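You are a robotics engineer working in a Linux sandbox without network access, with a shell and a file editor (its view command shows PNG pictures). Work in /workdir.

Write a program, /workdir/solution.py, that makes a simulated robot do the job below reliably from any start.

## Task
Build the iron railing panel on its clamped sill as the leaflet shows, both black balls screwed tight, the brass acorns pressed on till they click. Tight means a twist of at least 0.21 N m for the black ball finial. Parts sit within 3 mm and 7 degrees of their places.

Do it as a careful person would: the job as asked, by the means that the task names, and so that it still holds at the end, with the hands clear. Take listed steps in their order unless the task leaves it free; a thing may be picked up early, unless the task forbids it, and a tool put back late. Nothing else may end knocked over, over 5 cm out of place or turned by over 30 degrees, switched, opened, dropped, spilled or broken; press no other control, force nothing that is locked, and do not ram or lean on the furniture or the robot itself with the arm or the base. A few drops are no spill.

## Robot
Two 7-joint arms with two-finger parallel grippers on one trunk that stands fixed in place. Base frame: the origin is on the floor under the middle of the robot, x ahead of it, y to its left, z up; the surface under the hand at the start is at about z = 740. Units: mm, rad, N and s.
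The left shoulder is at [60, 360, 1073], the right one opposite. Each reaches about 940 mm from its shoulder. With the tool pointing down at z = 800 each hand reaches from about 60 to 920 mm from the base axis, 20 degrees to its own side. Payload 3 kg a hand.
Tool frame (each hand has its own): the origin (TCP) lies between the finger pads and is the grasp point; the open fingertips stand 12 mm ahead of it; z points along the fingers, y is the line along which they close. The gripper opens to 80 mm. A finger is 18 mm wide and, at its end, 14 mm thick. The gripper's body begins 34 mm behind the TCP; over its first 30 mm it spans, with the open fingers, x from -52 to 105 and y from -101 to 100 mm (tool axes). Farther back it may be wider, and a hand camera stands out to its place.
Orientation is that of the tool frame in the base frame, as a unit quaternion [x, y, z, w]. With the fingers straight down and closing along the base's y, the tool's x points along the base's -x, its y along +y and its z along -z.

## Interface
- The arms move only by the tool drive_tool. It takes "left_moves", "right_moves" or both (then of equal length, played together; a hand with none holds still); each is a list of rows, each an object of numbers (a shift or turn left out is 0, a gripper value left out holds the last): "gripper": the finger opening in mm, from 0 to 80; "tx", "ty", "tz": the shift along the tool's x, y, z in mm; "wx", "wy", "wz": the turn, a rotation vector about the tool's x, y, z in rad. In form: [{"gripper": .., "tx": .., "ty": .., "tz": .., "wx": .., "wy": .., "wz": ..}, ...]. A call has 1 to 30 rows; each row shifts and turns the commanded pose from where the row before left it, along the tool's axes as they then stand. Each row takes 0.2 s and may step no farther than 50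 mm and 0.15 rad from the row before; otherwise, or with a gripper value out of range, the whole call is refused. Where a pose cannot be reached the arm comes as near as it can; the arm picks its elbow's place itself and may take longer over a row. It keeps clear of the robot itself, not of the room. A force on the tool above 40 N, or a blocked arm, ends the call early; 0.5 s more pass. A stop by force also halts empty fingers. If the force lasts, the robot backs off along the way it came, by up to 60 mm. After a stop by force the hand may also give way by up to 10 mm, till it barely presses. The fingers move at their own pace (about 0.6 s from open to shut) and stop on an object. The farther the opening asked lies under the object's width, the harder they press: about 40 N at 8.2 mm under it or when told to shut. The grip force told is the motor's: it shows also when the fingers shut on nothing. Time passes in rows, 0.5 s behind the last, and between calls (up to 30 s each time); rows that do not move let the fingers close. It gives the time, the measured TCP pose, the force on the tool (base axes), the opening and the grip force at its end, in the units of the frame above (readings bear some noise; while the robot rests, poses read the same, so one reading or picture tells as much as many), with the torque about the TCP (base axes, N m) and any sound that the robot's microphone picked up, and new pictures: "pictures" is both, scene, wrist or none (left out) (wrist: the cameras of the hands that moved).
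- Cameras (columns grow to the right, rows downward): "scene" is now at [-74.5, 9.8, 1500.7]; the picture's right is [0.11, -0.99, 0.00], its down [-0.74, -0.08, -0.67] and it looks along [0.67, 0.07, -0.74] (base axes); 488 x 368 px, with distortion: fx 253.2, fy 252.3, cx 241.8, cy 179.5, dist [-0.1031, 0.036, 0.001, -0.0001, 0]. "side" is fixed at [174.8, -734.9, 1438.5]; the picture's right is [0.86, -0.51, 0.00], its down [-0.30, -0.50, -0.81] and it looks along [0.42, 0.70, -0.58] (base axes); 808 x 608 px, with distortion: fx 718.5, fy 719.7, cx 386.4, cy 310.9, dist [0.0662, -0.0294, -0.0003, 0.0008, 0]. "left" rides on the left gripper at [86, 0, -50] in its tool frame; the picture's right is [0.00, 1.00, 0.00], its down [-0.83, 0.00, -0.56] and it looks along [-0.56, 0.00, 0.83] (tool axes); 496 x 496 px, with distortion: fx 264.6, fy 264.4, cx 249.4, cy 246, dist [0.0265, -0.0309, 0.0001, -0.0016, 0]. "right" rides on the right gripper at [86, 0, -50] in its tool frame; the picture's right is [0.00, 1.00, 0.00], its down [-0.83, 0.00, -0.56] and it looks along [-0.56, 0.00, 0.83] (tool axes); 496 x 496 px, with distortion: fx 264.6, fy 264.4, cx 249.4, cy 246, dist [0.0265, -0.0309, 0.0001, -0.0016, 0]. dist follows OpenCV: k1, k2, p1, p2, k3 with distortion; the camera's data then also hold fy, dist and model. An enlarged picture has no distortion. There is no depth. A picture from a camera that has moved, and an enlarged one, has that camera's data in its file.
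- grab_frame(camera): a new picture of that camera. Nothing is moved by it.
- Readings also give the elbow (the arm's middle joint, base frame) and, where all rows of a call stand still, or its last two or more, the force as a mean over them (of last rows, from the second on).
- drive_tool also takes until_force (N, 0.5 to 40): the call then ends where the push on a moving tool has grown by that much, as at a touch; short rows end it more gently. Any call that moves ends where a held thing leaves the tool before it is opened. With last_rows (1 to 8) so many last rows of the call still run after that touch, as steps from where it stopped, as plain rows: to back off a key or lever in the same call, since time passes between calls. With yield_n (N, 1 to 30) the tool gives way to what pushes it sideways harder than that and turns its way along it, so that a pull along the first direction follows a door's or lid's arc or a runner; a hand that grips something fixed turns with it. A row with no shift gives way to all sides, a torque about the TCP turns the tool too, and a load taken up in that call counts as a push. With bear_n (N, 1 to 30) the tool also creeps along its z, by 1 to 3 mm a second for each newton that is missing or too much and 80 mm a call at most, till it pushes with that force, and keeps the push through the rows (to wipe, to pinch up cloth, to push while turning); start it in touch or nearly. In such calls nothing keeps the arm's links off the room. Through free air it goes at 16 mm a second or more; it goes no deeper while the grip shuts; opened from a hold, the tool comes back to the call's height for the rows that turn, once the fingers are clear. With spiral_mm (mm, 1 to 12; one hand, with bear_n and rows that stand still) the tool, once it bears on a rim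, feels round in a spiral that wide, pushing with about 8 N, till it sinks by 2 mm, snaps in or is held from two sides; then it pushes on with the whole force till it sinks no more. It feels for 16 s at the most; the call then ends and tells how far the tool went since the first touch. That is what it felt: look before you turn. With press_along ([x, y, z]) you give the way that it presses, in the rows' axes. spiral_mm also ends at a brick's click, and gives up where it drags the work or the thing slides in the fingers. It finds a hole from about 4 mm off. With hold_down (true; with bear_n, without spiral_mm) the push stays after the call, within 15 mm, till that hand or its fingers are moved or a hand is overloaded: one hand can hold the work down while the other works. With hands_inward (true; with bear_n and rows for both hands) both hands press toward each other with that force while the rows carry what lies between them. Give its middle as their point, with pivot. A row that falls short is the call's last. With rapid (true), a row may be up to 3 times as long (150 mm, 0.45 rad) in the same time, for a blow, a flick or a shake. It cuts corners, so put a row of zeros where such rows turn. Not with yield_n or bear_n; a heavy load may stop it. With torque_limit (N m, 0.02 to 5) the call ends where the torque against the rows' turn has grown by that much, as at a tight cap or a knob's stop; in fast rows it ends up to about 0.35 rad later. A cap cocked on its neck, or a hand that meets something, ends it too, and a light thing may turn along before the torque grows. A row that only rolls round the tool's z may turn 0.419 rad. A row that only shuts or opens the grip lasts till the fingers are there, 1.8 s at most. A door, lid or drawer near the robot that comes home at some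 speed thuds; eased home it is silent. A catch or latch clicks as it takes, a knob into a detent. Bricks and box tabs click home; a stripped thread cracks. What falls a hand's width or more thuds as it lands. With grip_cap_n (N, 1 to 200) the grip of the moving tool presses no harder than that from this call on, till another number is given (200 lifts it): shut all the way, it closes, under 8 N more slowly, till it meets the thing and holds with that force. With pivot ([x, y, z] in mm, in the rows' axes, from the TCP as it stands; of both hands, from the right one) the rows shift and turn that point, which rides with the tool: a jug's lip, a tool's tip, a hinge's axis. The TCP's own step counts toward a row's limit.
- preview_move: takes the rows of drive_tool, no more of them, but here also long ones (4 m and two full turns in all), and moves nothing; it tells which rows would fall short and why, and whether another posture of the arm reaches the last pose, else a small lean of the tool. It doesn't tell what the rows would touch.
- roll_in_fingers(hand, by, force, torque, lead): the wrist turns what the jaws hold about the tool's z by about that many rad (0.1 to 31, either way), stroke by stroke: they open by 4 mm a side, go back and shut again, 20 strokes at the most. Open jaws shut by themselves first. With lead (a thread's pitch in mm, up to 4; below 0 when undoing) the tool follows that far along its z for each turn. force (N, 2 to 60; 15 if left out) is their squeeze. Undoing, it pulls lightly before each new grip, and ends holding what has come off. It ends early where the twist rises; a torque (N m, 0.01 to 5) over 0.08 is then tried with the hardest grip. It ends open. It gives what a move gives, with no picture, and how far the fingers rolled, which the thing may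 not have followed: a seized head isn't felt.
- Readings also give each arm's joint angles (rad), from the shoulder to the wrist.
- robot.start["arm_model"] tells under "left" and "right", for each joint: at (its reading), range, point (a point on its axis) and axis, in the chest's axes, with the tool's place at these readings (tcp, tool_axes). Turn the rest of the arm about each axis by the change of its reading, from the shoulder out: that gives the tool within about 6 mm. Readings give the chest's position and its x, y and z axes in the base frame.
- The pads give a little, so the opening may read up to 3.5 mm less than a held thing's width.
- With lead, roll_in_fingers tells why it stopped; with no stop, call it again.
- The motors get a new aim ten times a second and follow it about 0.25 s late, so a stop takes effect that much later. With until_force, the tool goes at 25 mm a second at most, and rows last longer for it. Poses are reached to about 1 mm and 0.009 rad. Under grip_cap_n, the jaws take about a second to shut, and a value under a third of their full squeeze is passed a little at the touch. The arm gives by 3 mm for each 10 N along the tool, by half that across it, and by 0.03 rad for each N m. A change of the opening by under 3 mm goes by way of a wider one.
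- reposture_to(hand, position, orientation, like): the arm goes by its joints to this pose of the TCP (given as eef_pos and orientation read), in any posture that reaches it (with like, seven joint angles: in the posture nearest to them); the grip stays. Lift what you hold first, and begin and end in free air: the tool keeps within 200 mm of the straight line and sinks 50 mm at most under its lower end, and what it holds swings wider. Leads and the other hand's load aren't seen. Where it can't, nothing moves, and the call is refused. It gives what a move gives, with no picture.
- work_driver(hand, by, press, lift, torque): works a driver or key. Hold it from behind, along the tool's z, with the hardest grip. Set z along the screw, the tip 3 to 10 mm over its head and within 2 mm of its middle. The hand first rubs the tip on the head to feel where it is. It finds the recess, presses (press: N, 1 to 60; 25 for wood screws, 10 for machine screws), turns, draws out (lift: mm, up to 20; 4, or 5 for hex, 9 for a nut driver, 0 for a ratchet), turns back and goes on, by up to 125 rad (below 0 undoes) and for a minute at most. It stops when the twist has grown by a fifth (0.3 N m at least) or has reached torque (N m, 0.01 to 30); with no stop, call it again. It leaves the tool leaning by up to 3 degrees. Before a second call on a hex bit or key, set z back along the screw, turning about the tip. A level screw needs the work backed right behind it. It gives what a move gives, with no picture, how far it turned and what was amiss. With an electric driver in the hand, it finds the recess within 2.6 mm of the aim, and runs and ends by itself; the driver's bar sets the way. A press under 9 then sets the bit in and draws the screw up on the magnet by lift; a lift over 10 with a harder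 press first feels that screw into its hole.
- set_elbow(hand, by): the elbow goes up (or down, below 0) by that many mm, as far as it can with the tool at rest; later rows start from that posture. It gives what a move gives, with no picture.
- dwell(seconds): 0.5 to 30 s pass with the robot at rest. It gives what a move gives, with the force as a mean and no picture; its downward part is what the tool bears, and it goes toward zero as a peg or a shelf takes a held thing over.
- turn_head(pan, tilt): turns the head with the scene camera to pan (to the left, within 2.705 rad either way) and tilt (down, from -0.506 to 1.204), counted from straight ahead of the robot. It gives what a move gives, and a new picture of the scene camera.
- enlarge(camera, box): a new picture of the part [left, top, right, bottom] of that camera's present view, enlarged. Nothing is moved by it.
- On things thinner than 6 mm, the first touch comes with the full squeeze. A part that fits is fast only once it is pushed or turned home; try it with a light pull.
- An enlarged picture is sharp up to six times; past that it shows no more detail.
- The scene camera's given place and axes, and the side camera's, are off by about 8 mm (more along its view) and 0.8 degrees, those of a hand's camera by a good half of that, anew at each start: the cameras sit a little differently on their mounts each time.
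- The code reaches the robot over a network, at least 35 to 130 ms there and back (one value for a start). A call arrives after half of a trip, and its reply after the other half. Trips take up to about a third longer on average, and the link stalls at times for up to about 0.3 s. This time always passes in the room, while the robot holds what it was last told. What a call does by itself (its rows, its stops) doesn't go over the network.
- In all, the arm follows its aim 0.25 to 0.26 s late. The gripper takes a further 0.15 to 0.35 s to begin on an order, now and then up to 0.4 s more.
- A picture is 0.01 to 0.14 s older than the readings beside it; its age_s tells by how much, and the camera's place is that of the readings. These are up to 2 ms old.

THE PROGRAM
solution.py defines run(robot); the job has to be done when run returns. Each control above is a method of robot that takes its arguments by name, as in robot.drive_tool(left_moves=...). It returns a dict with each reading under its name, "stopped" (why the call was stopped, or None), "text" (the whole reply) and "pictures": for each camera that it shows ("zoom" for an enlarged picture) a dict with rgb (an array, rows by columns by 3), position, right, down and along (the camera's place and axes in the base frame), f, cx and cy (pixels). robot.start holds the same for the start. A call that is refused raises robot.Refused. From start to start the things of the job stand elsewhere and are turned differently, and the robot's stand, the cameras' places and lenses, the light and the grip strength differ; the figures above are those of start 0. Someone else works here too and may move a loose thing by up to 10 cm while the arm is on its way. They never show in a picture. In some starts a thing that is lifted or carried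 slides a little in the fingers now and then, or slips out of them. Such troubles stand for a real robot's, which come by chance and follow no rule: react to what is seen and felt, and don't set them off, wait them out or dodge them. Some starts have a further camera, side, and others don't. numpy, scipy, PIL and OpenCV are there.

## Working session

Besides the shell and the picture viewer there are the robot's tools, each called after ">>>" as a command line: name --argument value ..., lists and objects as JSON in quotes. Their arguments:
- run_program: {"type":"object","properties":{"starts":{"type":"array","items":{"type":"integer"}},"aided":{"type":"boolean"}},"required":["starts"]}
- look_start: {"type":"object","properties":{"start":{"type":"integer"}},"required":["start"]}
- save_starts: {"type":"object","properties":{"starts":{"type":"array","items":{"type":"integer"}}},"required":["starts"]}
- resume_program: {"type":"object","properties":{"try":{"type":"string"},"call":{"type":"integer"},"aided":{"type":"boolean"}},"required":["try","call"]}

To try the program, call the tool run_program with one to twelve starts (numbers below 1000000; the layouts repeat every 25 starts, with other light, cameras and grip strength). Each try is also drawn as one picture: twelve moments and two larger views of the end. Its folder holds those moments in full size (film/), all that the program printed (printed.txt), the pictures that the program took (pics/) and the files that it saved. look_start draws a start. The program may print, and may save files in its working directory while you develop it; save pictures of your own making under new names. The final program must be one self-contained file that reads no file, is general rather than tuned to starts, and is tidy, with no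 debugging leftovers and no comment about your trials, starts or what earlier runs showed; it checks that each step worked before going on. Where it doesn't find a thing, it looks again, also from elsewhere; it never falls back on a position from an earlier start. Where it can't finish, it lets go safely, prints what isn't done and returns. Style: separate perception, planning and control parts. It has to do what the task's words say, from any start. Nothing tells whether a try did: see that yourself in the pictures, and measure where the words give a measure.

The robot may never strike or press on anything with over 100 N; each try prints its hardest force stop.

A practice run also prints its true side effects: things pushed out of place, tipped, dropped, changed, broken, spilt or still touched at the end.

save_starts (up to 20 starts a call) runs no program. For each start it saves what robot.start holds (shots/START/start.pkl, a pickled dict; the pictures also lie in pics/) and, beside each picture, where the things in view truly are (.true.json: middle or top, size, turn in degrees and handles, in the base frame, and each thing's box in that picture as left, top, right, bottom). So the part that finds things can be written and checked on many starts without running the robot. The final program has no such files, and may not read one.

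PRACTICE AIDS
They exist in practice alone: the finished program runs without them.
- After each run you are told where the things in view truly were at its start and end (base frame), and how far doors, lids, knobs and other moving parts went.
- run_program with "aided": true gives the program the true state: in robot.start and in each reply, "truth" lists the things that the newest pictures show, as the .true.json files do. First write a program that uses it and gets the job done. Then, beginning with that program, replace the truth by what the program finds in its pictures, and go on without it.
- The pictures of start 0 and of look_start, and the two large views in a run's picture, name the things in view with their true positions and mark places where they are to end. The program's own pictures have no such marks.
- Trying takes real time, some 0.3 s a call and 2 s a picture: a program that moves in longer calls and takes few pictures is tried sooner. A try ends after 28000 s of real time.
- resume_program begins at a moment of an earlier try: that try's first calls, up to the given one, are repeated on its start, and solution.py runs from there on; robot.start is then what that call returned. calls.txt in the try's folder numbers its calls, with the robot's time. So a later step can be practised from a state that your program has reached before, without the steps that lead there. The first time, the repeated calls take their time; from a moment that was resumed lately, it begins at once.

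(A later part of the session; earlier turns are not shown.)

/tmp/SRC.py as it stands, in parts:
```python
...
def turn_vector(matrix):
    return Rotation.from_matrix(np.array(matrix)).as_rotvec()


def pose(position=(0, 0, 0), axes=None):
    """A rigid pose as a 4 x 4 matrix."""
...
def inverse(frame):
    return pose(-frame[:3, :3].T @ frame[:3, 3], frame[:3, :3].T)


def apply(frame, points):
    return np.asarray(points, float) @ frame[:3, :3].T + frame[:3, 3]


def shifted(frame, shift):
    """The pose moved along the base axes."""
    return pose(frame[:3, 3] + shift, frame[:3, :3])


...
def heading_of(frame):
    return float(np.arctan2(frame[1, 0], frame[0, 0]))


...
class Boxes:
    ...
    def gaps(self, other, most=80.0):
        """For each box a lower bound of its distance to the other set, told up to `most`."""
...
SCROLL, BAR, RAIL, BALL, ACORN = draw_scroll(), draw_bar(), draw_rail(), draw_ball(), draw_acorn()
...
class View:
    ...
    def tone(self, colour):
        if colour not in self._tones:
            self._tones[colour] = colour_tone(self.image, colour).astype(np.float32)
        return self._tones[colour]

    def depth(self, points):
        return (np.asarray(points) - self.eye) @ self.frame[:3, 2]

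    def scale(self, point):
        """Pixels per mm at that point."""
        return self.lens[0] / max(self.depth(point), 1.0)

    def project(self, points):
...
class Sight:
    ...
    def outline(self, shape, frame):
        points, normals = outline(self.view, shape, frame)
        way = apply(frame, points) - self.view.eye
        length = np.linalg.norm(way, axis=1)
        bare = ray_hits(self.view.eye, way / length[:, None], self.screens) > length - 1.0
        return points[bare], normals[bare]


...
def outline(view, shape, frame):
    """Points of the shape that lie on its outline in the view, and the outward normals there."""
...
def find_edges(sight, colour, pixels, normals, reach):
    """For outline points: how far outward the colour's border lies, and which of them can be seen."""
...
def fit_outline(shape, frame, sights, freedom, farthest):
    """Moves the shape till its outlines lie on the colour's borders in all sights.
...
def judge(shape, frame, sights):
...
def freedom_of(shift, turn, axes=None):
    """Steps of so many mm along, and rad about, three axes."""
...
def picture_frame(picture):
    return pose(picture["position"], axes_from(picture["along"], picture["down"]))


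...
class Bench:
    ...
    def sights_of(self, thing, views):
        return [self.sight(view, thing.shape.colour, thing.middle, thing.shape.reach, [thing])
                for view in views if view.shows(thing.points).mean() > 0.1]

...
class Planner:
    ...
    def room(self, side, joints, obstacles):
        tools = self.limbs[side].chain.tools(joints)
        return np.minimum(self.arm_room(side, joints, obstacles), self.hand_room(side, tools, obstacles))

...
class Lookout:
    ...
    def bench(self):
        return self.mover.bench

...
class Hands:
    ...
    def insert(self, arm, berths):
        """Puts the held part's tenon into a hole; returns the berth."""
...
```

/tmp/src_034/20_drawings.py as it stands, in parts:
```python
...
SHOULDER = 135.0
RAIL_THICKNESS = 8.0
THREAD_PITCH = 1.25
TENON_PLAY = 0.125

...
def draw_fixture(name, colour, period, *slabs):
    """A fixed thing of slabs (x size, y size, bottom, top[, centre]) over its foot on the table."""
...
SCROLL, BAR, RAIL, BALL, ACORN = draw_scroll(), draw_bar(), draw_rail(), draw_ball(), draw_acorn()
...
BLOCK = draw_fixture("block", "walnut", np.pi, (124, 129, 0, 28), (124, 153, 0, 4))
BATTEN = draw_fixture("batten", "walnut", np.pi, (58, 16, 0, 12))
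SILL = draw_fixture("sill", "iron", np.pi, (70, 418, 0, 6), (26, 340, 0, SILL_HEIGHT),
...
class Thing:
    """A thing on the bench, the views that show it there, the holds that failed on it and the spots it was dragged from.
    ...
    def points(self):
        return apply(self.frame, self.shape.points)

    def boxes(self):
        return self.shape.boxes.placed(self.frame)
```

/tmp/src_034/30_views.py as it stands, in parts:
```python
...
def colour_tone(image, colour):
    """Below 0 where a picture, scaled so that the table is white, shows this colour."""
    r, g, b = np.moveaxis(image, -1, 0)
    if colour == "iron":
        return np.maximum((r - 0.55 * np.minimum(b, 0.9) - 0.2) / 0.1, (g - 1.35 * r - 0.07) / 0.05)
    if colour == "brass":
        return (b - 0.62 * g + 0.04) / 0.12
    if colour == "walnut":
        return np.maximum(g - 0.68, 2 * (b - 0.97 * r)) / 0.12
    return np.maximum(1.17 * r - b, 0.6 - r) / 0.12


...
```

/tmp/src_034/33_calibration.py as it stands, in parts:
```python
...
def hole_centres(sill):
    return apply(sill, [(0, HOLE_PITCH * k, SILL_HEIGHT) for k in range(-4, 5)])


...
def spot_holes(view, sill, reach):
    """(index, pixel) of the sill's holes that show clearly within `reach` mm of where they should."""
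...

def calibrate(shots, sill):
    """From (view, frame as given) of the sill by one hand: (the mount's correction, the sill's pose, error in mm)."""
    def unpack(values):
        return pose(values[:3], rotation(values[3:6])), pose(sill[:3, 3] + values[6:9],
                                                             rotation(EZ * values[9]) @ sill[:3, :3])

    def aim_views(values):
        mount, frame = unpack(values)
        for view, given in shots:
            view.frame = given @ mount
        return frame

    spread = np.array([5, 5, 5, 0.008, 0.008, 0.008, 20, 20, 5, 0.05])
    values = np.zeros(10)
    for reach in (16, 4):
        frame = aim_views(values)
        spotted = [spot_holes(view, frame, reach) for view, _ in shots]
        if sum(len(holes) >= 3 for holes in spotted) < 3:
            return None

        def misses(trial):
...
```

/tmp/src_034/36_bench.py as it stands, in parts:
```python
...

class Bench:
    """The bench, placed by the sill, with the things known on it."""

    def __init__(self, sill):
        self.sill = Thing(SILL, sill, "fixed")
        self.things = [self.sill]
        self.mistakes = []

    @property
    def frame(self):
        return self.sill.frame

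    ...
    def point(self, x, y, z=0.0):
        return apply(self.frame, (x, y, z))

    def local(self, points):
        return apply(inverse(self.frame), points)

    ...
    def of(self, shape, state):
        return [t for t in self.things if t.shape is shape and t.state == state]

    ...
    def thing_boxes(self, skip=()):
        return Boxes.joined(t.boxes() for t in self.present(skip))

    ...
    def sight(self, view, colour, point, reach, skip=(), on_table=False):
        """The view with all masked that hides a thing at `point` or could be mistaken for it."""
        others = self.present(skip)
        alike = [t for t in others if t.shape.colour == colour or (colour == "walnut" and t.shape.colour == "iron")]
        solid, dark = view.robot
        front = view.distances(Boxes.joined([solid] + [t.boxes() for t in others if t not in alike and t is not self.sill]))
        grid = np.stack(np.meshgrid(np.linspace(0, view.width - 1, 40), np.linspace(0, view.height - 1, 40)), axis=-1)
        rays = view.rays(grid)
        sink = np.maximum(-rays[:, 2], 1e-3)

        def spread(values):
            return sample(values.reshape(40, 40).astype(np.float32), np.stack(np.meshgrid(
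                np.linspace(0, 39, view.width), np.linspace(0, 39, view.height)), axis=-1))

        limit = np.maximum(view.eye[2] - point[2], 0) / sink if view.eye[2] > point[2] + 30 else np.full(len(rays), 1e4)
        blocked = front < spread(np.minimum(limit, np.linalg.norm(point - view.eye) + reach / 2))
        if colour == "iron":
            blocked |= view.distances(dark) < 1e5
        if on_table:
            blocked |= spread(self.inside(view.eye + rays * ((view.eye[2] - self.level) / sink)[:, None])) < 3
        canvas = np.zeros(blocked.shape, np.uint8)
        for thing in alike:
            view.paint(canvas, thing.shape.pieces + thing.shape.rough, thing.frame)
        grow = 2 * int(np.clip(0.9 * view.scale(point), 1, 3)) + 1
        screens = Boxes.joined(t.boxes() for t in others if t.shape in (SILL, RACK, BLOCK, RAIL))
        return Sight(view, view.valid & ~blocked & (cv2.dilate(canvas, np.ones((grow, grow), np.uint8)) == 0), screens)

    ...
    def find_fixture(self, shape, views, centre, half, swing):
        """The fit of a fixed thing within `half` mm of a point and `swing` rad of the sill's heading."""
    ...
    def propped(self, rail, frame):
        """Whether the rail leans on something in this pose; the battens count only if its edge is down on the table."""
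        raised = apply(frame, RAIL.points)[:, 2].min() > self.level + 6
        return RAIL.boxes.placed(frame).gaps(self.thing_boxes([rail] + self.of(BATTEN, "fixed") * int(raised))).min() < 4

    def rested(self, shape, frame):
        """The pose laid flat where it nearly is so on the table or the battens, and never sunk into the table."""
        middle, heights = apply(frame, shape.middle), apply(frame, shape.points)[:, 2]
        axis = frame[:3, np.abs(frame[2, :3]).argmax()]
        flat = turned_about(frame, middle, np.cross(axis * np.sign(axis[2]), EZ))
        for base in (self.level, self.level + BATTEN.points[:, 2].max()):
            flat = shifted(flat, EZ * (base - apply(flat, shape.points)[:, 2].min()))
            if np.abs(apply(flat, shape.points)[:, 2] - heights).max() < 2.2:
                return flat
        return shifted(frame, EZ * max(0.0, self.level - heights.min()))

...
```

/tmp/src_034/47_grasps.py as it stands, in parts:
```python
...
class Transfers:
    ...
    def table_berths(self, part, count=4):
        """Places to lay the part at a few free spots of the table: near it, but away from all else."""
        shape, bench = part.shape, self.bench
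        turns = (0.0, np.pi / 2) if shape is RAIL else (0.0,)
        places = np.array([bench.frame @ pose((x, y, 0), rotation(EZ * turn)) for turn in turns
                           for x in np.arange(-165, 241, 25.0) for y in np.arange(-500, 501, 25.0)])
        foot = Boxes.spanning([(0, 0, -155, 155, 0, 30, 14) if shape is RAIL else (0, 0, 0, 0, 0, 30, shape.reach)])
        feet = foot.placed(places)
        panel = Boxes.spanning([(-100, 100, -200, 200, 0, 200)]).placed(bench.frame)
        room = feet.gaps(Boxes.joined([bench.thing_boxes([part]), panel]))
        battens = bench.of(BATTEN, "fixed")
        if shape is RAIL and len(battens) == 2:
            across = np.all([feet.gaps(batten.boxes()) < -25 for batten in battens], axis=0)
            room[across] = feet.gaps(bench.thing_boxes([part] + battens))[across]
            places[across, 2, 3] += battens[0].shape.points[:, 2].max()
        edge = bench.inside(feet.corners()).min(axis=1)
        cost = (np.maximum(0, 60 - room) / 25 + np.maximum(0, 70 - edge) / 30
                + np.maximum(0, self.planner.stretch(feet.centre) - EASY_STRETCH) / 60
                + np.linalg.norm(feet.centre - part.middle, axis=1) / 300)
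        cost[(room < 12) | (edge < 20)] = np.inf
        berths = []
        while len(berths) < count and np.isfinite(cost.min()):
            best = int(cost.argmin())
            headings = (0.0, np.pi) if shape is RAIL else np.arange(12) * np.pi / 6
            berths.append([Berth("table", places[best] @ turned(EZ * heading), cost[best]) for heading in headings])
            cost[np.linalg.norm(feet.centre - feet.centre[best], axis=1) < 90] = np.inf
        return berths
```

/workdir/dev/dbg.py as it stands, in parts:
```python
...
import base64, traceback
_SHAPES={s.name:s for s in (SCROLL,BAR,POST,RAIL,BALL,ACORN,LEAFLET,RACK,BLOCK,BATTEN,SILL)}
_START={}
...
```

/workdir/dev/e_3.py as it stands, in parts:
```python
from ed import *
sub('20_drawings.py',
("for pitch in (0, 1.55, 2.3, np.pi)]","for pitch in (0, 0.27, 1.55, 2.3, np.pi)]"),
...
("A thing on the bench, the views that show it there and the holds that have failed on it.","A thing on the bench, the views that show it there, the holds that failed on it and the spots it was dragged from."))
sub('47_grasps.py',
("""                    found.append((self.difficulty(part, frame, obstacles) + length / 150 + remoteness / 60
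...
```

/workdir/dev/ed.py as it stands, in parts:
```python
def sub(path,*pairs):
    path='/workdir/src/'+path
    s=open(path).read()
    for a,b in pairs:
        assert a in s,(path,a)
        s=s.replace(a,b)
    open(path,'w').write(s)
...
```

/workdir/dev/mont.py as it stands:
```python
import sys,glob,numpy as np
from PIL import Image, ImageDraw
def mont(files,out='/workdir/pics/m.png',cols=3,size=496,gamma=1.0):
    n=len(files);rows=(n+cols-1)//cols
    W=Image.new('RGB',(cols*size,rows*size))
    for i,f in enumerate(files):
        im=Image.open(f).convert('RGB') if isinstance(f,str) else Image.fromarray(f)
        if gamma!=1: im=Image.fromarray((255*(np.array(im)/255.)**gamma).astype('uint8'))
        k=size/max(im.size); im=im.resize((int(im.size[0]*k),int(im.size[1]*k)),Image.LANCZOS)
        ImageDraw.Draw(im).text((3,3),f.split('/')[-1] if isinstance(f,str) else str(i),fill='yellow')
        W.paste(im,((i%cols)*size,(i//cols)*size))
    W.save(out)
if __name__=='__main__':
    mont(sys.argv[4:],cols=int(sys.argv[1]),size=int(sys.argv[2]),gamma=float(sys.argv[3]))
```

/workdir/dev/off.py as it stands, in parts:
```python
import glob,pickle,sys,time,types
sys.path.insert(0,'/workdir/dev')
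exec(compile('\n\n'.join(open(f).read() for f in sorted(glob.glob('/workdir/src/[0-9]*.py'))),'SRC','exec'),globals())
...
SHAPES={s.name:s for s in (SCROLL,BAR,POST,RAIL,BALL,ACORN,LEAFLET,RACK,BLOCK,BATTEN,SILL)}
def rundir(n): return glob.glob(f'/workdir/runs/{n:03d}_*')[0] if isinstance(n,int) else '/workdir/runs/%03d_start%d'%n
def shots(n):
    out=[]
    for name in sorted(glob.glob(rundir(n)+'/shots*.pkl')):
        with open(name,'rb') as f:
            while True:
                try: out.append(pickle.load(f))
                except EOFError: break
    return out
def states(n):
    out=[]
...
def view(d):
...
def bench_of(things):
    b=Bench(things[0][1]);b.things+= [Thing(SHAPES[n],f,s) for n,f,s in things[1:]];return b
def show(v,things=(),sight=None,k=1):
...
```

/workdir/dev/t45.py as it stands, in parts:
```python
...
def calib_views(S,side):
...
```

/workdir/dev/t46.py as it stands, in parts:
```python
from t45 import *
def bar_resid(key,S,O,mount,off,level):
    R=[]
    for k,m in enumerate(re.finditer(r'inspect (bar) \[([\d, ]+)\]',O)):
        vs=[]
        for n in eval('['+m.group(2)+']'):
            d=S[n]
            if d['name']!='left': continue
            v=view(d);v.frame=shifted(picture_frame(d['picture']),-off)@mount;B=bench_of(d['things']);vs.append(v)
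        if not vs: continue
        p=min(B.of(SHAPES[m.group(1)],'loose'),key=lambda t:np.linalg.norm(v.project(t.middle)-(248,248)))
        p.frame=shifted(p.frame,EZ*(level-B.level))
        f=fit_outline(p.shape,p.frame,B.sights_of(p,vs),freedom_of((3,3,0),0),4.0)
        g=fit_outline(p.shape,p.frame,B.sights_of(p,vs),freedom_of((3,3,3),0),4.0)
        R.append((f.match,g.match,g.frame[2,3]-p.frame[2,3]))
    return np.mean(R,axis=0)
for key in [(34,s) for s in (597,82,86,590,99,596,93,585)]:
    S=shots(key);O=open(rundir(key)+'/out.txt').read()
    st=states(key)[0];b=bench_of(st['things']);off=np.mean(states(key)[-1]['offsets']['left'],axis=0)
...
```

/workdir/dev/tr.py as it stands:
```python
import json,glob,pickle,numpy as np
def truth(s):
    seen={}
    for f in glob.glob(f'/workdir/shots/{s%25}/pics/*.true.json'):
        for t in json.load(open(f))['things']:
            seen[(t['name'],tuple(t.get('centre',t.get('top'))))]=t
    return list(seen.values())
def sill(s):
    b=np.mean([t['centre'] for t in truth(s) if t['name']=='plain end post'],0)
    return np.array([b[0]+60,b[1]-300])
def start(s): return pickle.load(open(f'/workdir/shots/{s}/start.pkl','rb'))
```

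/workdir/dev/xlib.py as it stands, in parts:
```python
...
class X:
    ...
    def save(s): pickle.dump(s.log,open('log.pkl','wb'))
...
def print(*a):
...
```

View /tmp/b.png

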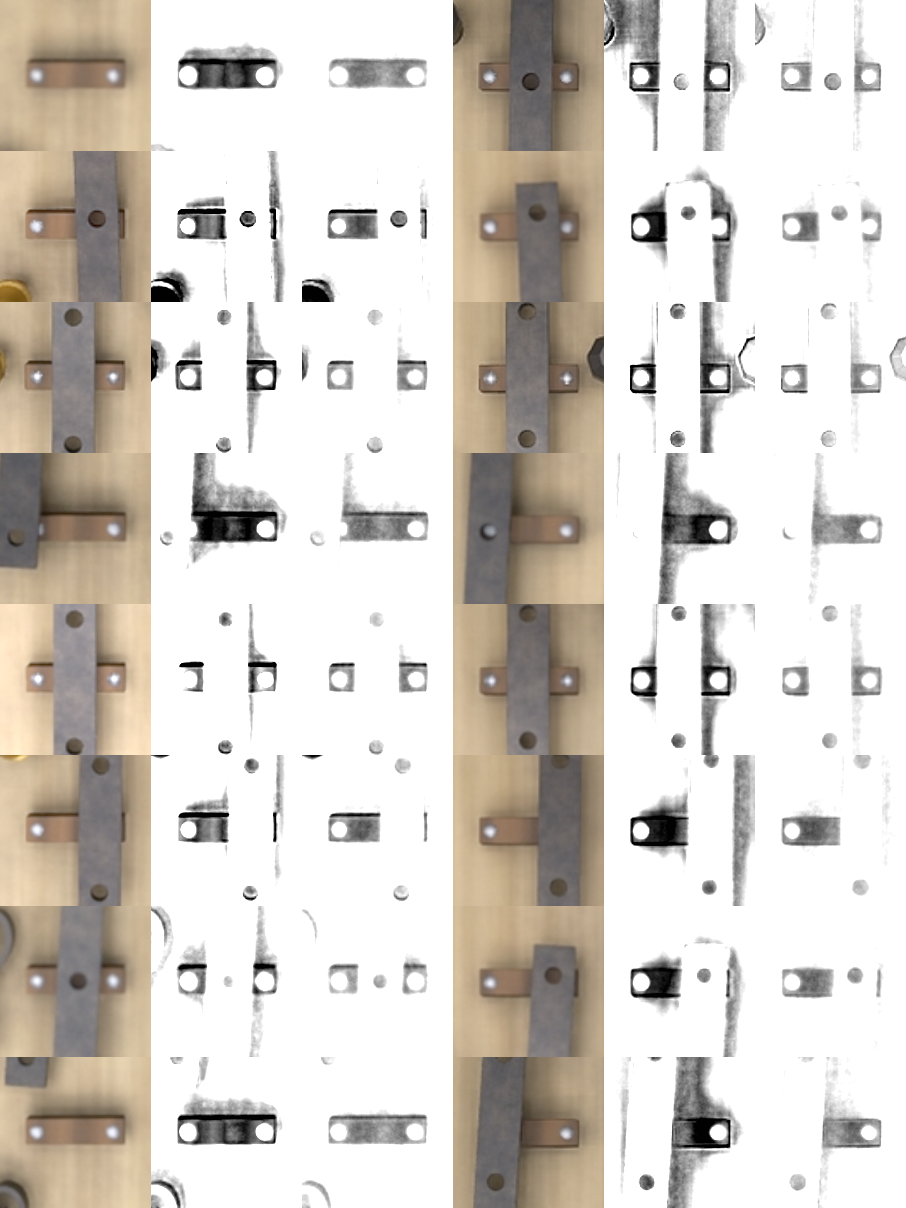

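```bash
cd /workdir; cat > /tmp/e1.py <<'E'
import sys;sys.path.insert(0,'/workdir/dev')
from ed import *
sub('20_drawings.py',('''BATTEN = draw_fixture("batten", "walnut", np.pi, (58, 16, 0, 12))''','''BATTENS = draw_fixture("battens", "cherry", np.pi, *((58, 16, 0, BATTEN_HEIGHT, (0, y)) for y in (-112, 112)))'''),
 ('RAIL_THICKNESS = 8.0\n','RAIL_THICKNESS = 8.0\nBATTEN_HEIGHT = 12.0\n'))
sub('30_views.py',('''    return np.maximum(1.17 * r - b, 0.6 - r) / 0.12''','''    if colour == "cherry":
        return np.minimum((g - 0.915 * r) / 0.035, (0.95 - b + 4 * np.maximum(0, 1.12 * g - b)) / 0.1)
    return np.maximum(1.17 * r - b, 0.6 - r) / 0.12'''))
sub('36_bench.py',('self.of(BATTEN, "fixed")','self.of(BATTENS, "fixed")'),('self.level + BATTEN.points[:, 2].max()','self.level + BATTEN_HEIGHT'),
 ('''        alike = [t for t in others if t.shape.colour == colour or (colour == "walnut" and t.shape.colour == "iron")]''',
  '''        alike = [t for t in others if t.shape.colour in LOOKALIKES.get(colour, (colour,))]'''),
 ('''class Bench:''','''LOOKALIKES = {"walnut": ("walnut", "cherry", "iron"), "cherry": ("walnut", "cherry", "iron", "brass")}


class Bench:'''))
sub('47_grasps.py',('''        battens = bench.of(BATTEN, "fixed")
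        if shape is RAIL and len(battens) == 2:
            across = np.all([feet.gaps(batten.boxes()) < -25 for batten in battens], axis=0)
            room[across] = feet.gaps(bench.thing_boxes([part] + battens))[across]
            places[across, 2, 3] += battens[0].shape.points[:, 2].max()
''','''        for battens in bench.of(BATTENS, "fixed") if shape is RAIL else ():
            across = (np.abs(apply(inverse(battens.frame), feet.centre)[:, :2]) < (14, 35)).all(axis=1)
            across &= np.abs(places[:, :3, 1] @ battens.frame[:3, 1]) > 0.9
            room[across] = feet.gaps(bench.thing_boxes([part, battens]))[across]
            places[across, 2, 3] += BATTEN_HEIGHT
'''))
E
python3 /tmp/e1.py
sed -i 's/BLOCK,BATTEN,SILL)}/BLOCK,BATTENS,SILL)}/' dev/dbg.py dev/off.py
python3 - <<'E'
s=open('/workdir/dev/off.py').read()
s=s.replace("b=Bench(things[0][1]);b.things+= [Thing(SHAPES[n],f,s) for n,f,s in things[1:]];return b",
"""b=Bench(things[0][1]);old=[t for t in things if t[0]=='batten']
    b.things+= [Thing(SHAPES[n],f,s) if n!='batten' else Thing(BATTENS,b.frame@pose((-140,0,0)),'fixed' if f is old[0][1] else 'missing') for n,f,s in things[1:]];return b""")
open('/workdir/dev/off.py','w').write(s)
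E
cat > dev/t49.py <<'E'
from off import *
for key in [(r,int(d.split('start')[1])) for r in (34,26) for d in sorted(glob.glob('/workdir/runs/%03d_*'%r))]:
    S=shots(key)[:30];st=states(key)[0];b=bench_of(st['things']);b.things=[t for t in b.things if t.shape is not BATTENS]
    V=[view(d) for d in S if d['call']<=st['call'] and d['name']!='scene' and not np.allclose(d['frame'][:3,:3],picture_frame(d['picture'])[:3,:3],atol=1e-6)]
    t=time.time()
    f=b.find_fixture(BATTENS,V,b.point(-128,12),50,0.0)
    print(key,len(V),b.local(f.frame[:3,3]),'%.3f %.2f %.2f'%(heading_of(f.frame),f.seen,f.match),'%.1f s'%(time.time()-t),flush=True)
E
python3 dev/t49.py
```

```text
(34, 506) 8 [-140.76    0.07    0.  ] 0.001 0.89 0.83 0.1 s
(34, 585) 8 [-140.52    0.04    0.  ] 0.002 0.62 0.98 0.1 s
(34, 590) 8 [-140.7     0.34    0.  ] 0.002 0.62 0.97 0.1 s
(34, 596) 8 [-139.77    0.38    0.  ] -0.004 0.68 0.88 0.1 s
(34, 597) 8 [-138.83    0.18    0.  ] -0.005 0.68 0.94 0.1 s
(34, 69) 8 [-140.48    0.26    0.  ] 0.001 1.00 0.82 0.1 s
(34, 79) 8 [-139.69    0.47    0.  ] -0.007 0.98 0.92 0.1 s
(34, 82) 8 [-138.48   -0.13    0.  ] -0.003 0.92 0.85 0.1 s
(34, 86) 8 [-140.67    0.07    0.  ] -0.000 0.87 0.95 0.1 s
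(34, 87) 8 [-138.98   -0.22    0.  ] -0.003 0.98 0.84 0.1 s
(34, 93) 8 [-140.24    0.14    0.  ] 0.001 0.70 0.95 0.1 s
(34, 99) 8 [-139.82   -0.08    0.  ] 0.002 0.66 0.87 0.1 s
(26, 51) 0 [-128.   12.    0.] 0.000 0.00 0.00 0.0 s
(26, 52) 8 [-139.24    0.17    0.  ] -0.001 0.72 0.90 0.1 s
(26, 59) 0 [-128.   12.    0.] 0.000 0.00 0.00 0.0 s
(26, 60) 0 [-128.   12.    0.] 0.000 0.00 0.00 0.0 s
(26, 63) 0 [-128.   12.    0.] 0.000 0.00 0.00 0.0 s
(26, 64) 0 [-128.   12.    0.] 0.000 0.00 0.00 0.0 s
(26, 65) 0 [-128.   12.    0.] 0.000 0.00 0.00 0.0 s
(26, 66) 8 [-140.23   -0.04    0.  ] -0.001 0.70 0.87 0.1 s
(26, 67) 0 [-128.   12.    0.] 0.000 0.00 0.00 0.0 sTraceback (most recent call last):
  File "/workdir/dev/t49.py", line 3, in <module>
    S=shots(key)[:30];st=states(key)[0];b=bench_of(st['things']);b.things=[t for t in b.things if t.shape is not BATTENS]
                         ~~~~~~^^^^^
  File "/workdir/dev/off.py", line 22, in states
    with open(rundir(n)+'/states.pkl','rb') as f:
         ~~~~^^^^^^^^^^^^^^^^^^^^^^^^^^^^^^
FileNotFoundError: [Errno 2] No such file or directory: '/workdir/runs/026_start69/states.pkl'
```

```bash
cd /workdir; cat > dev/t50.py <<'E'
from t45 import *
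src=open('/workdir/dev/t46.py').read();exec(src[src.index('def bar_resid'):src.index('for key in')])
import inspect
code=open('/workdir/src/33_calibration.py').read();code=code[code.index('def calibrate'):]
exec(code.replace('def calibrate(shots, sill):','def calibrate2(shots, sill):').replace('20, 20, 5, 0.05','0.02, 0.02, 0.02, 0.0001'))
for key in [(34,s) for s in (597,82,86,590,99,596,93,585)]:
    S=shots(key);O=open(rundir(key)+'/out.txt').read()
    st=states(key)[0];b=bench_of(st['things']);off=np.mean(states(key)[-1]['offsets']['left'],axis=0)
    C=calib_views(S,'left')
    def cal(D,fn=calibrate,frame=b.frame):
        return fn([(view(d),shifted(picture_frame(d['picture']),-off)) for d in D],frame)
    extra=[]
    for d in S[17:62]:
        if d['name']=='left':
            v=view(d);h=spot_holes(v,b.frame,4)
            if len(h)>=2 and min(v.depth(hole_centres(b.frame)[k]) for k,_ in h)<200: extra.append(d)
    print(key,len(C),len(extra),b.frame[:3,3],'as run',bar_resid(key,S,O,st['mounts']['left'],off,b.level))
    for name,q in (('joint',cal(C,calibrate2)),('extra',cal(C+extra)),('both ',cal(C+extra,calibrate2))): print('   ',name,q[0][:3,3],turn_vector(q[0][:3,:3])*1e3,q[1][:3,3],'%.1f'%(heading_of(q[1])*1e3),'%.2f'%q[2],'bars',bar_resid(key,S,O,q[0],off,q[1][2,3]),flush=True)
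E
python3 dev/t50.py; grep -h "inspect bar" runs/034_*/out.txt | awk '{print $5,$6,$7}' | tr '\n' ';'
```

```text
(34, 597) 4 0 [ 465.03 -130.15  740.11] as run [ 0.55  0.7  -2.02]
    joint [ 3.32  6.39 -8.38] [-1.83 -5.97  5.86] [ 465.03 -130.15  740.1 ] -2.9 0.15 bars [ 0.69  0.68 -0.51]
    extra [ 3.37  4.92 -7.38] [-5.78 -6.03  6.44] [ 465.15 -130.13  739.  ] -3.7 0.09 bars [ 0.66  0.7  -0.91]
    both  [ 3.32  6.39 -8.38] [-1.83 -5.97  5.86] [ 465.03 -130.15  740.1 ] -2.9 0.15 bars [ 0.69  0.68 -0.51]
(34, 82) 4 2 [565.05 -29.99 740.41] as run [ 0.64  0.77 -1.12]
    joint [-1.79  1.78 -0.45] [ 2.76 -1.21 -5.49] [565.09 -30.02 740.41] -0.8 0.14 bars [ 0.77  0.87 -0.75]
    extra [-1.68  1.47 -0.13] [ 1.68 -1.71 -5.55] [565.19 -30.14 740.15] -0.9 0.13 bars [ 0.74  0.85 -0.82]
    both  [-1.9   1.8  -0.45] [ 2.83 -0.89 -5.45] [565.08 -30.04 740.41] -0.9 0.14 bars [ 0.8   0.91 -0.76]
(34, 86) 4 4 [565.04  19.91 739.97] as run [ 0.64  0.88 -1.58]
    joint [5.33 3.35 4.48] [-11.06   1.62  -5.41] [565.03  19.91 739.96] -0.3 0.12 bars [ 0.76  0.88 -0.83]
    extra [5.02 2.91 4.77] [-12.01   2.72  -6.82] [564.98  19.89 739.46] 1.3 0.11 bars [ 0.81  0.93 -0.75]
    both  [5.15 3.32 4.32] [-11.23   2.18  -5.7 ] [565.01  19.89 739.96] -0.2 0.14 bars [ 0.83  0.92 -0.71]
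(34, 590) 4 3 [514.9  -30.2  739.78] as run [ 0.9   0.93 -0.52]
    joint [ 1.59 -1.91 -0.75] [-3.28 -4.41 -2.09] [514.9  -30.35 739.78] 1.9 0.08 bars [ 0.91  0.93 -0.44]
    extra [ 1.53 -1.76 -1.2 ] [-3.11 -4.29  0.1 ] [514.86 -30.33 740.19] -0.4 0.13 bars [ 0.92  0.94 -0.44]
    both  [ 1.49 -2.21 -0.86] [-4.15 -3.87 -1.88] [514.9  -30.24 739.79] 1.9 0.16 bars [ 0.88  0.94 -0.6 ]
(34, 99) 4 1 [515.07 -79.97 740.31] as run [ 0.76  0.85 -0.87]
    joint [-3.23  2.02 -4.91] [ 3.11  2.25 -7.04] [515.09 -79.99 740.31] -1.1 0.11 bars [ 0.85  0.88 -0.52]
    extra [-3.04  1.68 -4.63] [ 1.92  1.49 -7.02] [515.16 -80.11 740.13] -1.4 0.13 bars [ 0.79  0.85 -0.75]
    both  [-3.34  1.92 -4.92] [ 2.79  2.57 -7.06] [515.08 -79.99 740.31] -1.1 0.14 bars [ 0.85  0.9  -0.58]
(34, 596) 4 9 [514.75  69.78 740.32] as run [ 0.76  0.93 -1.05]
    joint [ 1.04  1.06 -6.54] [  0.54  -0.89 -10.87] [514.7   69.79 740.32] 4.0 0.10 bars [ 0.82  0.91 -0.81]
    extra [ 0.93  0.75 -6.39] [-0.15 -0.67 -8.8 ] [514.63  69.83 740.16] 1.9 0.13 bars [ 0.77  0.93 -0.98]
    both  [ 1.1   0.89 -6.4 ] [  0.03  -1.14 -10.54] [514.7   69.79 740.3 ] 3.9 0.15 bars [ 0.77  0.92 -1.  ]
(34, 93) 4 9 [564.7  119.65 740.41] as run [ 0.84  0.92 -0.78]
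    joint [ 0.42  1.37 -7.93] [-0.37 -5.78  6.26] [564.71 119.45 740.4 ] -1.5 0.11 bars [ 0.92  0.91 -0.18]
    extra [ 0.34  0.75 -7.45] [-1.94 -5.58  5.49] [564.7  119.49 740.09] -0.6 0.13 bars [ 0.88  0.92 -0.55]
    both  [ 0.4   0.98 -7.76] [-1.58 -5.81  6.11] [564.7  119.47 740.4 ] -1.4 0.14 bars [ 0.89  0.92 -0.52]
(34, 585) 4 8 [514.91  19.64 740.45] as run [ 0.84  0.91 -0.71]
    joint [-0.27  1.52  0.16] [ 0.48 -6.    0.3 ] [514.89  19.6  740.45] 2.0 0.14 bars [ 0.83  0.91 -0.72]
    extra [-0.2   1.64  0.17] [ 1.02 -6.99  2.43] [514.82  19.53 740.45] -0.6 0.18 bars [ 0.85  0.91 -0.65]
    both  [-0.29  1.53  0.19] [ 0.65 -6.22  0.71] [514.9   19.63 740.45] 1.9 0.20 bars [ 0.83  0.91 -0.74]
1.00 0.87 [;0.91 0.85 [;0.87 0.83 [;70] 0.79 0.78;0.80 0.86 [;0.88 0.86 [;1.00 0.91 [;1.00 0.91 [;0.88 0.91 [;60] 0.99 0.77;68] 0.93 0.77;76] 0.96 0.74;63] 0.95 0.62;71] 0.94 0.53;84] 0.86 0.51;0.84 0.87 [;0.89 0.90 [;0.91 0.94 [;1.00 0.90 [;0.91 0.82 [;0.91 0.88 [;51] 0.98 0.61;59] 0.83 0.63;67] 0.95 0.64;63] 0.85 0.67;71] 0.91 0.62;79] 0.84 0.62;1.00 0.85 [;1.00 0.83 [;0.89 0.80 [;0.97 0.83 [;0.90 0.82 [;1.00 0.85 [;1.00 0.87 [;62] 0.85 0.65;70] 0.77 0.77;
```

```bash
cd /workdir; python3 - <<'E'
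import json,glob
f=sorted(glob.glob('shots/5/pics/*scene*.true.json')+glob.glob('shots/5/*scene*.true.json'))[0]
d=json.load(open(f))
d=d if isinstance(d,list) else d.get('things',d)
for t in d: print({k:v for k,v in t.items() if k not in('box',)})
E
grep -h "^seated?" runs/034_*/out.txt | python3 -c "
import sys,re,collections,numpy as np
D=collections.defaultdict(list)
for l in sys.stdin:
    m=re.match(r'seated\? (\w+) \[([\d, ]+)\] (\S+) (\S+) \[(.*)\] lean',l)
    if ',' in m.group(2): D[m.group(1)].append([float(m.group(4))]+list(map(float,m.group(5).split())))
for k,v in D.items(): v=np.array(v);print(k,len(v),v.mean(0).round(2),v.std(0).round(2),'min match',v[:,0].min(),'max',np.abs(v[:,1:]).max(0))
"; grep -h "^inspect" runs/034_*/out.txt | python3 -c "
import sys,re,collections,numpy as np
D=collections.defaultdict(list)
for l in sys.stdin:
    m=re.match(r'inspect (\w+) \[([\d, ]+)\] (\S+) (\S+) ',l);D[m.group(1)].append(float(m.group(4)))
for k,v in D.items(): print(k,len(v),np.sort(v)[:12],np.median(v))
";  grep -h "^held" runs/034_*/out.txt | python3 -c "
import sys,re,collections,numpy as np
D=collections.defaultdict(list)
for l in sys.stdin:
    m=re.match(r'held (\w+) \[([\d, ]+)\] (\S+) (\S+) ',l);D[m.group(1)].append(float(m.group(4)))
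for k,v in D.items(): print('held',k,len(v),np.sort(v)[:12],np.median(v))
"
```

```text
{'name': 'twisted bar', 'centre': [455.0, 315.0, 835.0], 'size': [18.0, 18.0, 178.0], 'yaw': -90.0, 'tilt': 0, 'foot_top_z': [746.0, 924.0]}
{'name': 'twisted bar', 'centre': [455.0, 255.0, 835.0], 'size': [18.0, 18.0, 178.0], 'yaw': -90.0, 'tilt': 0, 'foot_top_z': [746.0, 924.0]}
{'name': 'twisted bar', 'centre': [455.0, 195.0, 835.0], 'size': [18.0, 18.0, 178.0], 'yaw': -90.0, 'tilt': 0, 'foot_top_z': [746.0, 924.0]}
{'name': 'plain end post', 'centre': [355.0, 285.0, 834.0], 'size': [16.0, 16.0, 176.0], 'yaw': -90.0, 'tilt': 0, 'foot_top_z': [746.0, 922.0]}
{'name': 'plain end post', 'centre': [355.0, 225.0, 834.0], 'size': [16.0, 16.0, 176.0], 'yaw': -90.0, 'tilt': 0, 'foot_top_z': [746.0, 922.0]}
{'name': 'heart scroll', 'centre': [493.0, -136.0, 748.0], 'size': [52.0, 16.0, 93.0], 'yaw': -178.0, 'tilt': 91, 'foot_top_z': [739.0, 756.0]}
{'name': 'heart scroll', 'centre': [285.0, -520.0, 748.0], 'size': [52.0, 16.0, 93.0], 'yaw': -62.0, 'tilt': 91, 'foot_top_z': [739.0, 756.0]}
{'name': 'heart scroll', 'centre': [222.0, -274.0, 748.0], 'size': [52.0, 16.0, 93.0], 'yaw': 162.0, 'tilt': 91, 'foot_top_z': [739.0, 756.0]}
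{'name': 'heart scroll', 'centre': [484.0, -235.0, 748.0], 'size': [52.0, 16.0, 93.0], 'yaw': -13.0, 'tilt': 91, 'foot_top_z': [739.0, 756.0]}
{'name': 'punched top rail', 'centre': [327.0, -84.0, 750.0], 'size': [336.0, 25.0, 8.0], 'yaw': -85.0, 'tilt': 31, 'foot_top_z': [740.0, 760.0]}
{'name': 'black ball finial', 'centre': [365.0, 372.0, 759.0], 'size': [29.0, 29.0, 38.0], 'yaw': -96.0, 'tilt': 0, 'foot_top_z': [740.0, 778.0]}
{'name': 'black ball finial', 'centre': [550.0, 156.0, 759.0], 'size': [29.0, 29.0, 38.0], 'yaw': 65.0, 'tilt': 0, 'foot_top_z': [740.0, 778.0]}
{'name': 'brass acorn finial', 'centre': [387.0, -300.0, 761.0], 'size': [29.0, 29.0, 43.0], 'yaw': 70.0, 'tilt': 0, 'foot_top_z': [740.0, 783.0]}
{'name': 'brass acorn finial', 'centre': [540.0, -424.0, 761.0], 'size': [29.0, 29.0, 43.0], 'yaw': -175.0, 'tilt': 0, 'foot_top_z': [740.0, 783.0]}
{'name': 'brass acorn finial', 'centre': [396.0, -542.0, 761.0], 'size': [29.0, 29.0, 43.0], 'yaw': -165.0, 'tilt': 0, 'foot_top_z': [740.0, 783.0]}
{'name': 'leaflet', 'centre': [697.0, -151.0, 873.0], 'size': [420.0, 193.0, 265.0], 'yaw': -106.0, 'tilt': 0, 'foot_top_z': [740.0, 1005.0]}
scroll 48 [ 0.92 -0.    0.05  0.18] [0.07 0.45 0.39 0.53] min match 0.71 max [1.09 1.03 1.64]
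bar 34 [ 0.95  0.29  0.07 -0.32] [0.04 0.55 0.42 0.46] min match 0.86 max [2.03 1.07 1.26]
post 24 [ 0.96 -0.98 -0.06  0.21] [0.06 0.7  0.34 0.44] min match 0.82 max [2.89 0.79 1.09]
rail 11 [ 0.98  0.13 -0.07 -0.81] [0.02 0.4  0.49 0.28] min match 0.92 max [0.84 0.79 1.17]
ball 22 [ 0.87  0.42 -0.03  0.33] [0.09 0.8  0.84 0.32] min match 0.66 max [1.69 1.6  0.99]
acorn 33 [ 0.8   0.31 -0.03  0.44] [0.06 0.4  0.46 0.39] min match 0.64 max [1.47 1.26 1.13]
scroll 68 [0.02 0.06 0.53 0.62 0.67 0.68 0.68 0.71 0.73 0.74 0.75 0.75] 0.83
ball 31 [0.68 0.77 0.78 0.81 0.81 0.82 0.82 0.82 0.85 0.85 0.85 0.86] 0.86
bar 36 [0.51 0.53 0.61 0.62 0.62 0.62 0.63 0.64 0.65 0.67 0.74 0.77] 0.825
post 22 [0.69 0.76 0.8  0.81 0.81 0.81 0.83 0.83 0.84 0.84 0.86 0.87] 0.865
rail 19 [0.68 0.71 0.71 0.72 0.73 0.74 0.77 0.78 0.8  0.83 0.87 0.95] 0.83
acorn 36 [0.65 0.67 0.7  0.71 0.8  0.8  0.8  0.8  0.81 0.81 0.82 0.83] 0.85
held scroll 49 [0.67 0.71 0.76 0.78 0.78 0.78 0.79 0.79 0.79 0.79 0.8  0.8 ] 0.89
held bar 39 [0.76 0.78 0.79 0.79 0.81 0.83 0.84 0.84 0.84 0.85 0.86 0.86] 0.88
held post 25 [0.94 0.94 0.96 0.97 0.97 0.97 0.98 0.98 0.98 0.99 0.99 0.99] 0.99
held rail 11 [0.85 0.88 0.9  0.92 0.94 0.95 0.95 0.96 0.97 0.97 0.99] 0.95
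held ball 22 [0.91 0.92 0.93 0.93 0.95 0.95 0.96 0.96 0.97 0.97 0.97 0.98] 0.975
held acorn 34 [0.45 0.5  0.59 0.6  0.61 0.62 0.63 0.66 0.66 0.66 0.67 0.68] 0.715
```

```bash
cd /workdir; grep -H "^held acorn" runs/034_*/out.txt | sort -k5 -n | head -8; grep -n -B6 -A12 "TROUBLE" runs/034_start99/out.txt | cut -c1-200
```

```text
runs/034_start99/out.txt:held acorn [156, 157] 0.39 0.75 slide [-1.58  0.51  0.36] turn [0. 0. 0.]
runs/034_start596/out.txt:held acorn [145, 146] 0.40 0.75 slide [-1.05  0.02 -0.11] turn [0. 0. 0.]
runs/034_start590/out.txt:held acorn [143, 144] 0.43 0.78 slide [-0.6   0.1   0.09] turn [0. 0. 0.]
runs/034_start79/out.txt:held acorn [148, 149] 0.48 0.76 slide [ 0.06 -0.17 -0.04] turn [0. 0. 0.]
runs/034_start590/out.txt:held acorn [136, 137] 0.58 0.71 slide [-0.26  0.14  0.31] turn [0. 0. 0.]
runs/034_start69/out.txt:held acorn [136, 137] 0.58 0.66 slide [-0.3  -0.17  0.12] turn [0. 0. 0.]
runs/034_start69/out.txt:held acorn [143, 144] 0.58 0.66 slide [-1.51 -0.16  1.91] turn [0. 0. 0.]
runs/034_start79/out.txt:held acorn [141, 142] 0.59 0.73 slide [ 0.07 -0.1   0.09] turn [0. 0. 0.]
56-seated? scroll [46, 47] 0.76 0.90 [-0.01 -0.27 -0.15] lean 0.003
57--- call 238 t 344.7 real 425 cpu 22
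58-inspect acorn [48, 49] 1.00 0.85 [  86.11 -167.4    21.3 ] (0.08000902269682916, 0.0)
59-transfer acorn [  86.11 -167.4    21.3 ] -> table [ 185. -375.    0.] right width 28 cost 1.99 leans 0.00 0.00
60-still there acorn 50 1.00 0.81 0.6
61-grip acorn right short 0.3 gap 27.6 of 28.0 [-0.4  0.1  1. ] lean 0.00
62:TROUBLE the acorn has slipped in the right hand 257 
63--- call 257 t 385.2 real 460 cpu 34
64-  found? acorn [ 147.98 -218.64   21.3 ] 1.00 0.54
65--- call 264 t 393.0 real 467 cpu 34
66--- call 264 t 393.0 real 471 cpu 38
67-inspect bar [53, 54] 1.00 0.87 [ 39.73 276.04  95.  ] (1.1790377950128164, 0.0)
68-transfer bar [ 39.73 276.04  95.  ] -> seat [  0.  -75.   28.8] left width 14 cost 0.62 leans 0.00 0.00
69-still there bar 55 0.97 0.98 0.7
70-grip bar left short 0.3 gap 13.8 of 14.0 [-0.7  0.1 -0.6] lean 0.00
71-held bar [56, 57] 0.41 0.85 slide [-0.28  0.57 -0.35] turn [ 3.95 -8.48  0.01]
72-insert bar [  0.  -75.   28.8] short 0.5 [-0.1 -0.4 -2. ] lean 0.01
73-seated? bar [58, 59] 0.41 0.98 [ 0.59  0.38 -0.06] lean 0.005
74--- call 305 t 464.0 real 527 cpu 40
--
123--- call 523 t 798.6 real 795 cpu 61
124--- call 523 t 798.6 real 795 cpu 61
125-inspect ball [103, 104] 1.00 0.86 [139.83 203.95  19.  ] (0.3699156888741254, 0.059041802579371826)
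126-transfer ball [139.83 203.95  19.  ] -> seat [   0.  -150.   171.8] left width 28 cost 1.50 leans 0.00 0.00
127-still there ball 105 1.00 0.91 0.1
128-grip ball left short -0.4 gap 28.5 of 28.0 [-0.5  0.6  0.3] lean 0.00
129:TROUBLE the ball has slipped in the left hand 542 
130--- call 542 t 827.4 real 819 cpu 62
131-gone acorn [ 147.98 -218.64   21.3 ] 1.0 0.25062721002862764
132-  perch ball [   0.  -150.   171.8] 0.33 0.03
133-  perch ball [   0.  -150.   175.8] 0.37 0.08
134-  perch ball [   0.  -150.   179.8] 0.36 0.08
135-  perch ball [   0.  -150.   183.8] 0.39 0.09
136-  found? ball [103.5  10.6  19. ] 0.90 0.98
137-  found? acorn [ 145.06 -217.17   13.29] 1.00 0.91
138--- call 550 t 838.8 real 829 cpu 63
139-inspect ball [108, 109, 110] 1.00 0.81 [103.6   10.43  19.  ] (0.1905198042620805, 0.05699370656453639)
140-inspect ball [111, 112] 1.00 0.82 [-213.43   54.49   19.  ] (0.37761644043384246, 0.002801660867553858)
141-transfer ball [-213.43   54.49   19.  ] -> seat [   0.  -150.   171.8] left width 28 cost 1.03 leans 0.00 0.00
--
193-inspect acorn [141, 142] 1.00 0.90 [ 144.59 -217.01   13.88] (3.135096027195147, 0.131173516370485)
194-transfer acorn [ 144.59 -217.01   13.88] -> seat [  0.   75.  171.8] right width 28 cost 2.76 leans 0.39 1.05
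195-still there acorn 143 1.00 0.88 0.4
196-grip acorn right short -0.2 gap 27.7 of 28.0 [-0.5  0.4  0. ] lean 0.39
197-  unturned 0.45
198-held acorn [144, 145] 0.65 0.45 slide [-0.28  0.39  0.41] turn [0. 0. 0.]
199:TROUBLE the acorn could not be made out in the fingers 840 
200--- call 840 t 1591.4 real 1581 cpu 80
201-set down acorn [-122.23 -285.26    8.03] short 0.3
202--- call 845 t 1606.0 real 1595 cpu 80
203-inspect acorn [146, 147] 1.00 0.81 [-139.65 -272.79   14.02] (3.8067407586092457, 0.16346331089744925)
204-transfer acorn [-139.65 -272.79   14.02] -> seat [  0.   -0.  171.8] left width 28 cost 2.83 leans 0.67 0.79
205-still there acorn 148 1.00 0.90 0.5
206-grip acorn left short 0.6 gap 27.8 of 28.0 [ 0.   0.7 -0.5] lean 0.66
207-  unturned 0.50
208-held acorn [149, 150] 0.71 0.50 slide [-1.22  0.51  1.6 ] turn [0. 0. 0.]
209-acorn short 0.2 [-1.2 -0.1 -2. ] [-0.04 -0.03  0.02] [ 0.56 -0.32  0.21] ['heard: snap']
210-  pressed short 0.2 [ 0.2 -0.3 -0.4] ['heard: snap']
211-seated? acorn [151, 152] 1.00 0.69 [ 1.47  0.28 -0.9 ] lean 0.015
```

```bash
cd /workdir; cat > dev/t51.py <<'E'
from off import *
import re
def held_case(key,S,ns):
    d=S[ns[0]];V=[view(S[n]) for n in ns];B=bench_of(S[ns[-1]]['things'])
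    p=[t for t in B.things if t.state=='held'][0]
    return d,V,B,p
def marks(s,shape,frame,k=1):
    v=s.view;im=show(v,(),s)
    pts,nrm=s.outline(shape,frame);px=v.project(apply(frame,pts))
    slack=max(1.6,v.scale(apply(frame,shape.middle))*(0.7+shape.reach/300))
    off,seen=find_edges(s,shape.colour,px,nrm,int(slack)+1)
    for u,o,se in zip(px,off,seen):
        cv2.circle(im,tuple(int(round(x)) for x in u),1,(0,0,255) if not se else (255,0,0) if not np.isfinite(o) else (0,255,0) if abs(o)<slack*.8 else (255,255,0),-1)
    return im
if __name__=='__main__':
  rows=[]
  for key,ns in (((34,99),(144,145)),((34,99),(149,150)),((34,69),(136,137))):
    S=shots(key);d,V,B,p=held_case(key,S,ns);sg=B.sights_of(p,V)
    f=fit_outline(ACORN,p.frame,sg,freedom_of((4,1,4),0.0,d['tools'][d['name']][:3,:3]),4.0);print(f.seen,f.match,[judge(ACORN,f.frame,[s]).match for s in sg])
    row=[]
    for s in sg:
        t=np.clip(s.view.tone('brass'),-1.6,1.6)
        row+=[cv2.resize(marks(s,ACORN,f.frame),(400,400)),cv2.resize(np.dstack([(t*79+128).astype('uint8')]*3),(400,400))]
    rows.append(np.hstack(row))
  Image.fromarray(np.vstack(rows)).save('/tmp/b.png')
E
python3 dev/t51.py
```

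```text
0.6493982300884955 0.440763790474383 [np.float64(0.3256762040260315), np.float64(0.6031354240681813)]
0.7150297619047619 0.5048900666051527 [np.float64(0.5921882477455099), np.float64(0.3773004172461691)]
0.5803419436015098 0.653953123000055 [np.float64(0.6953283363388999), np.float64(0.5922734068189995)]
```

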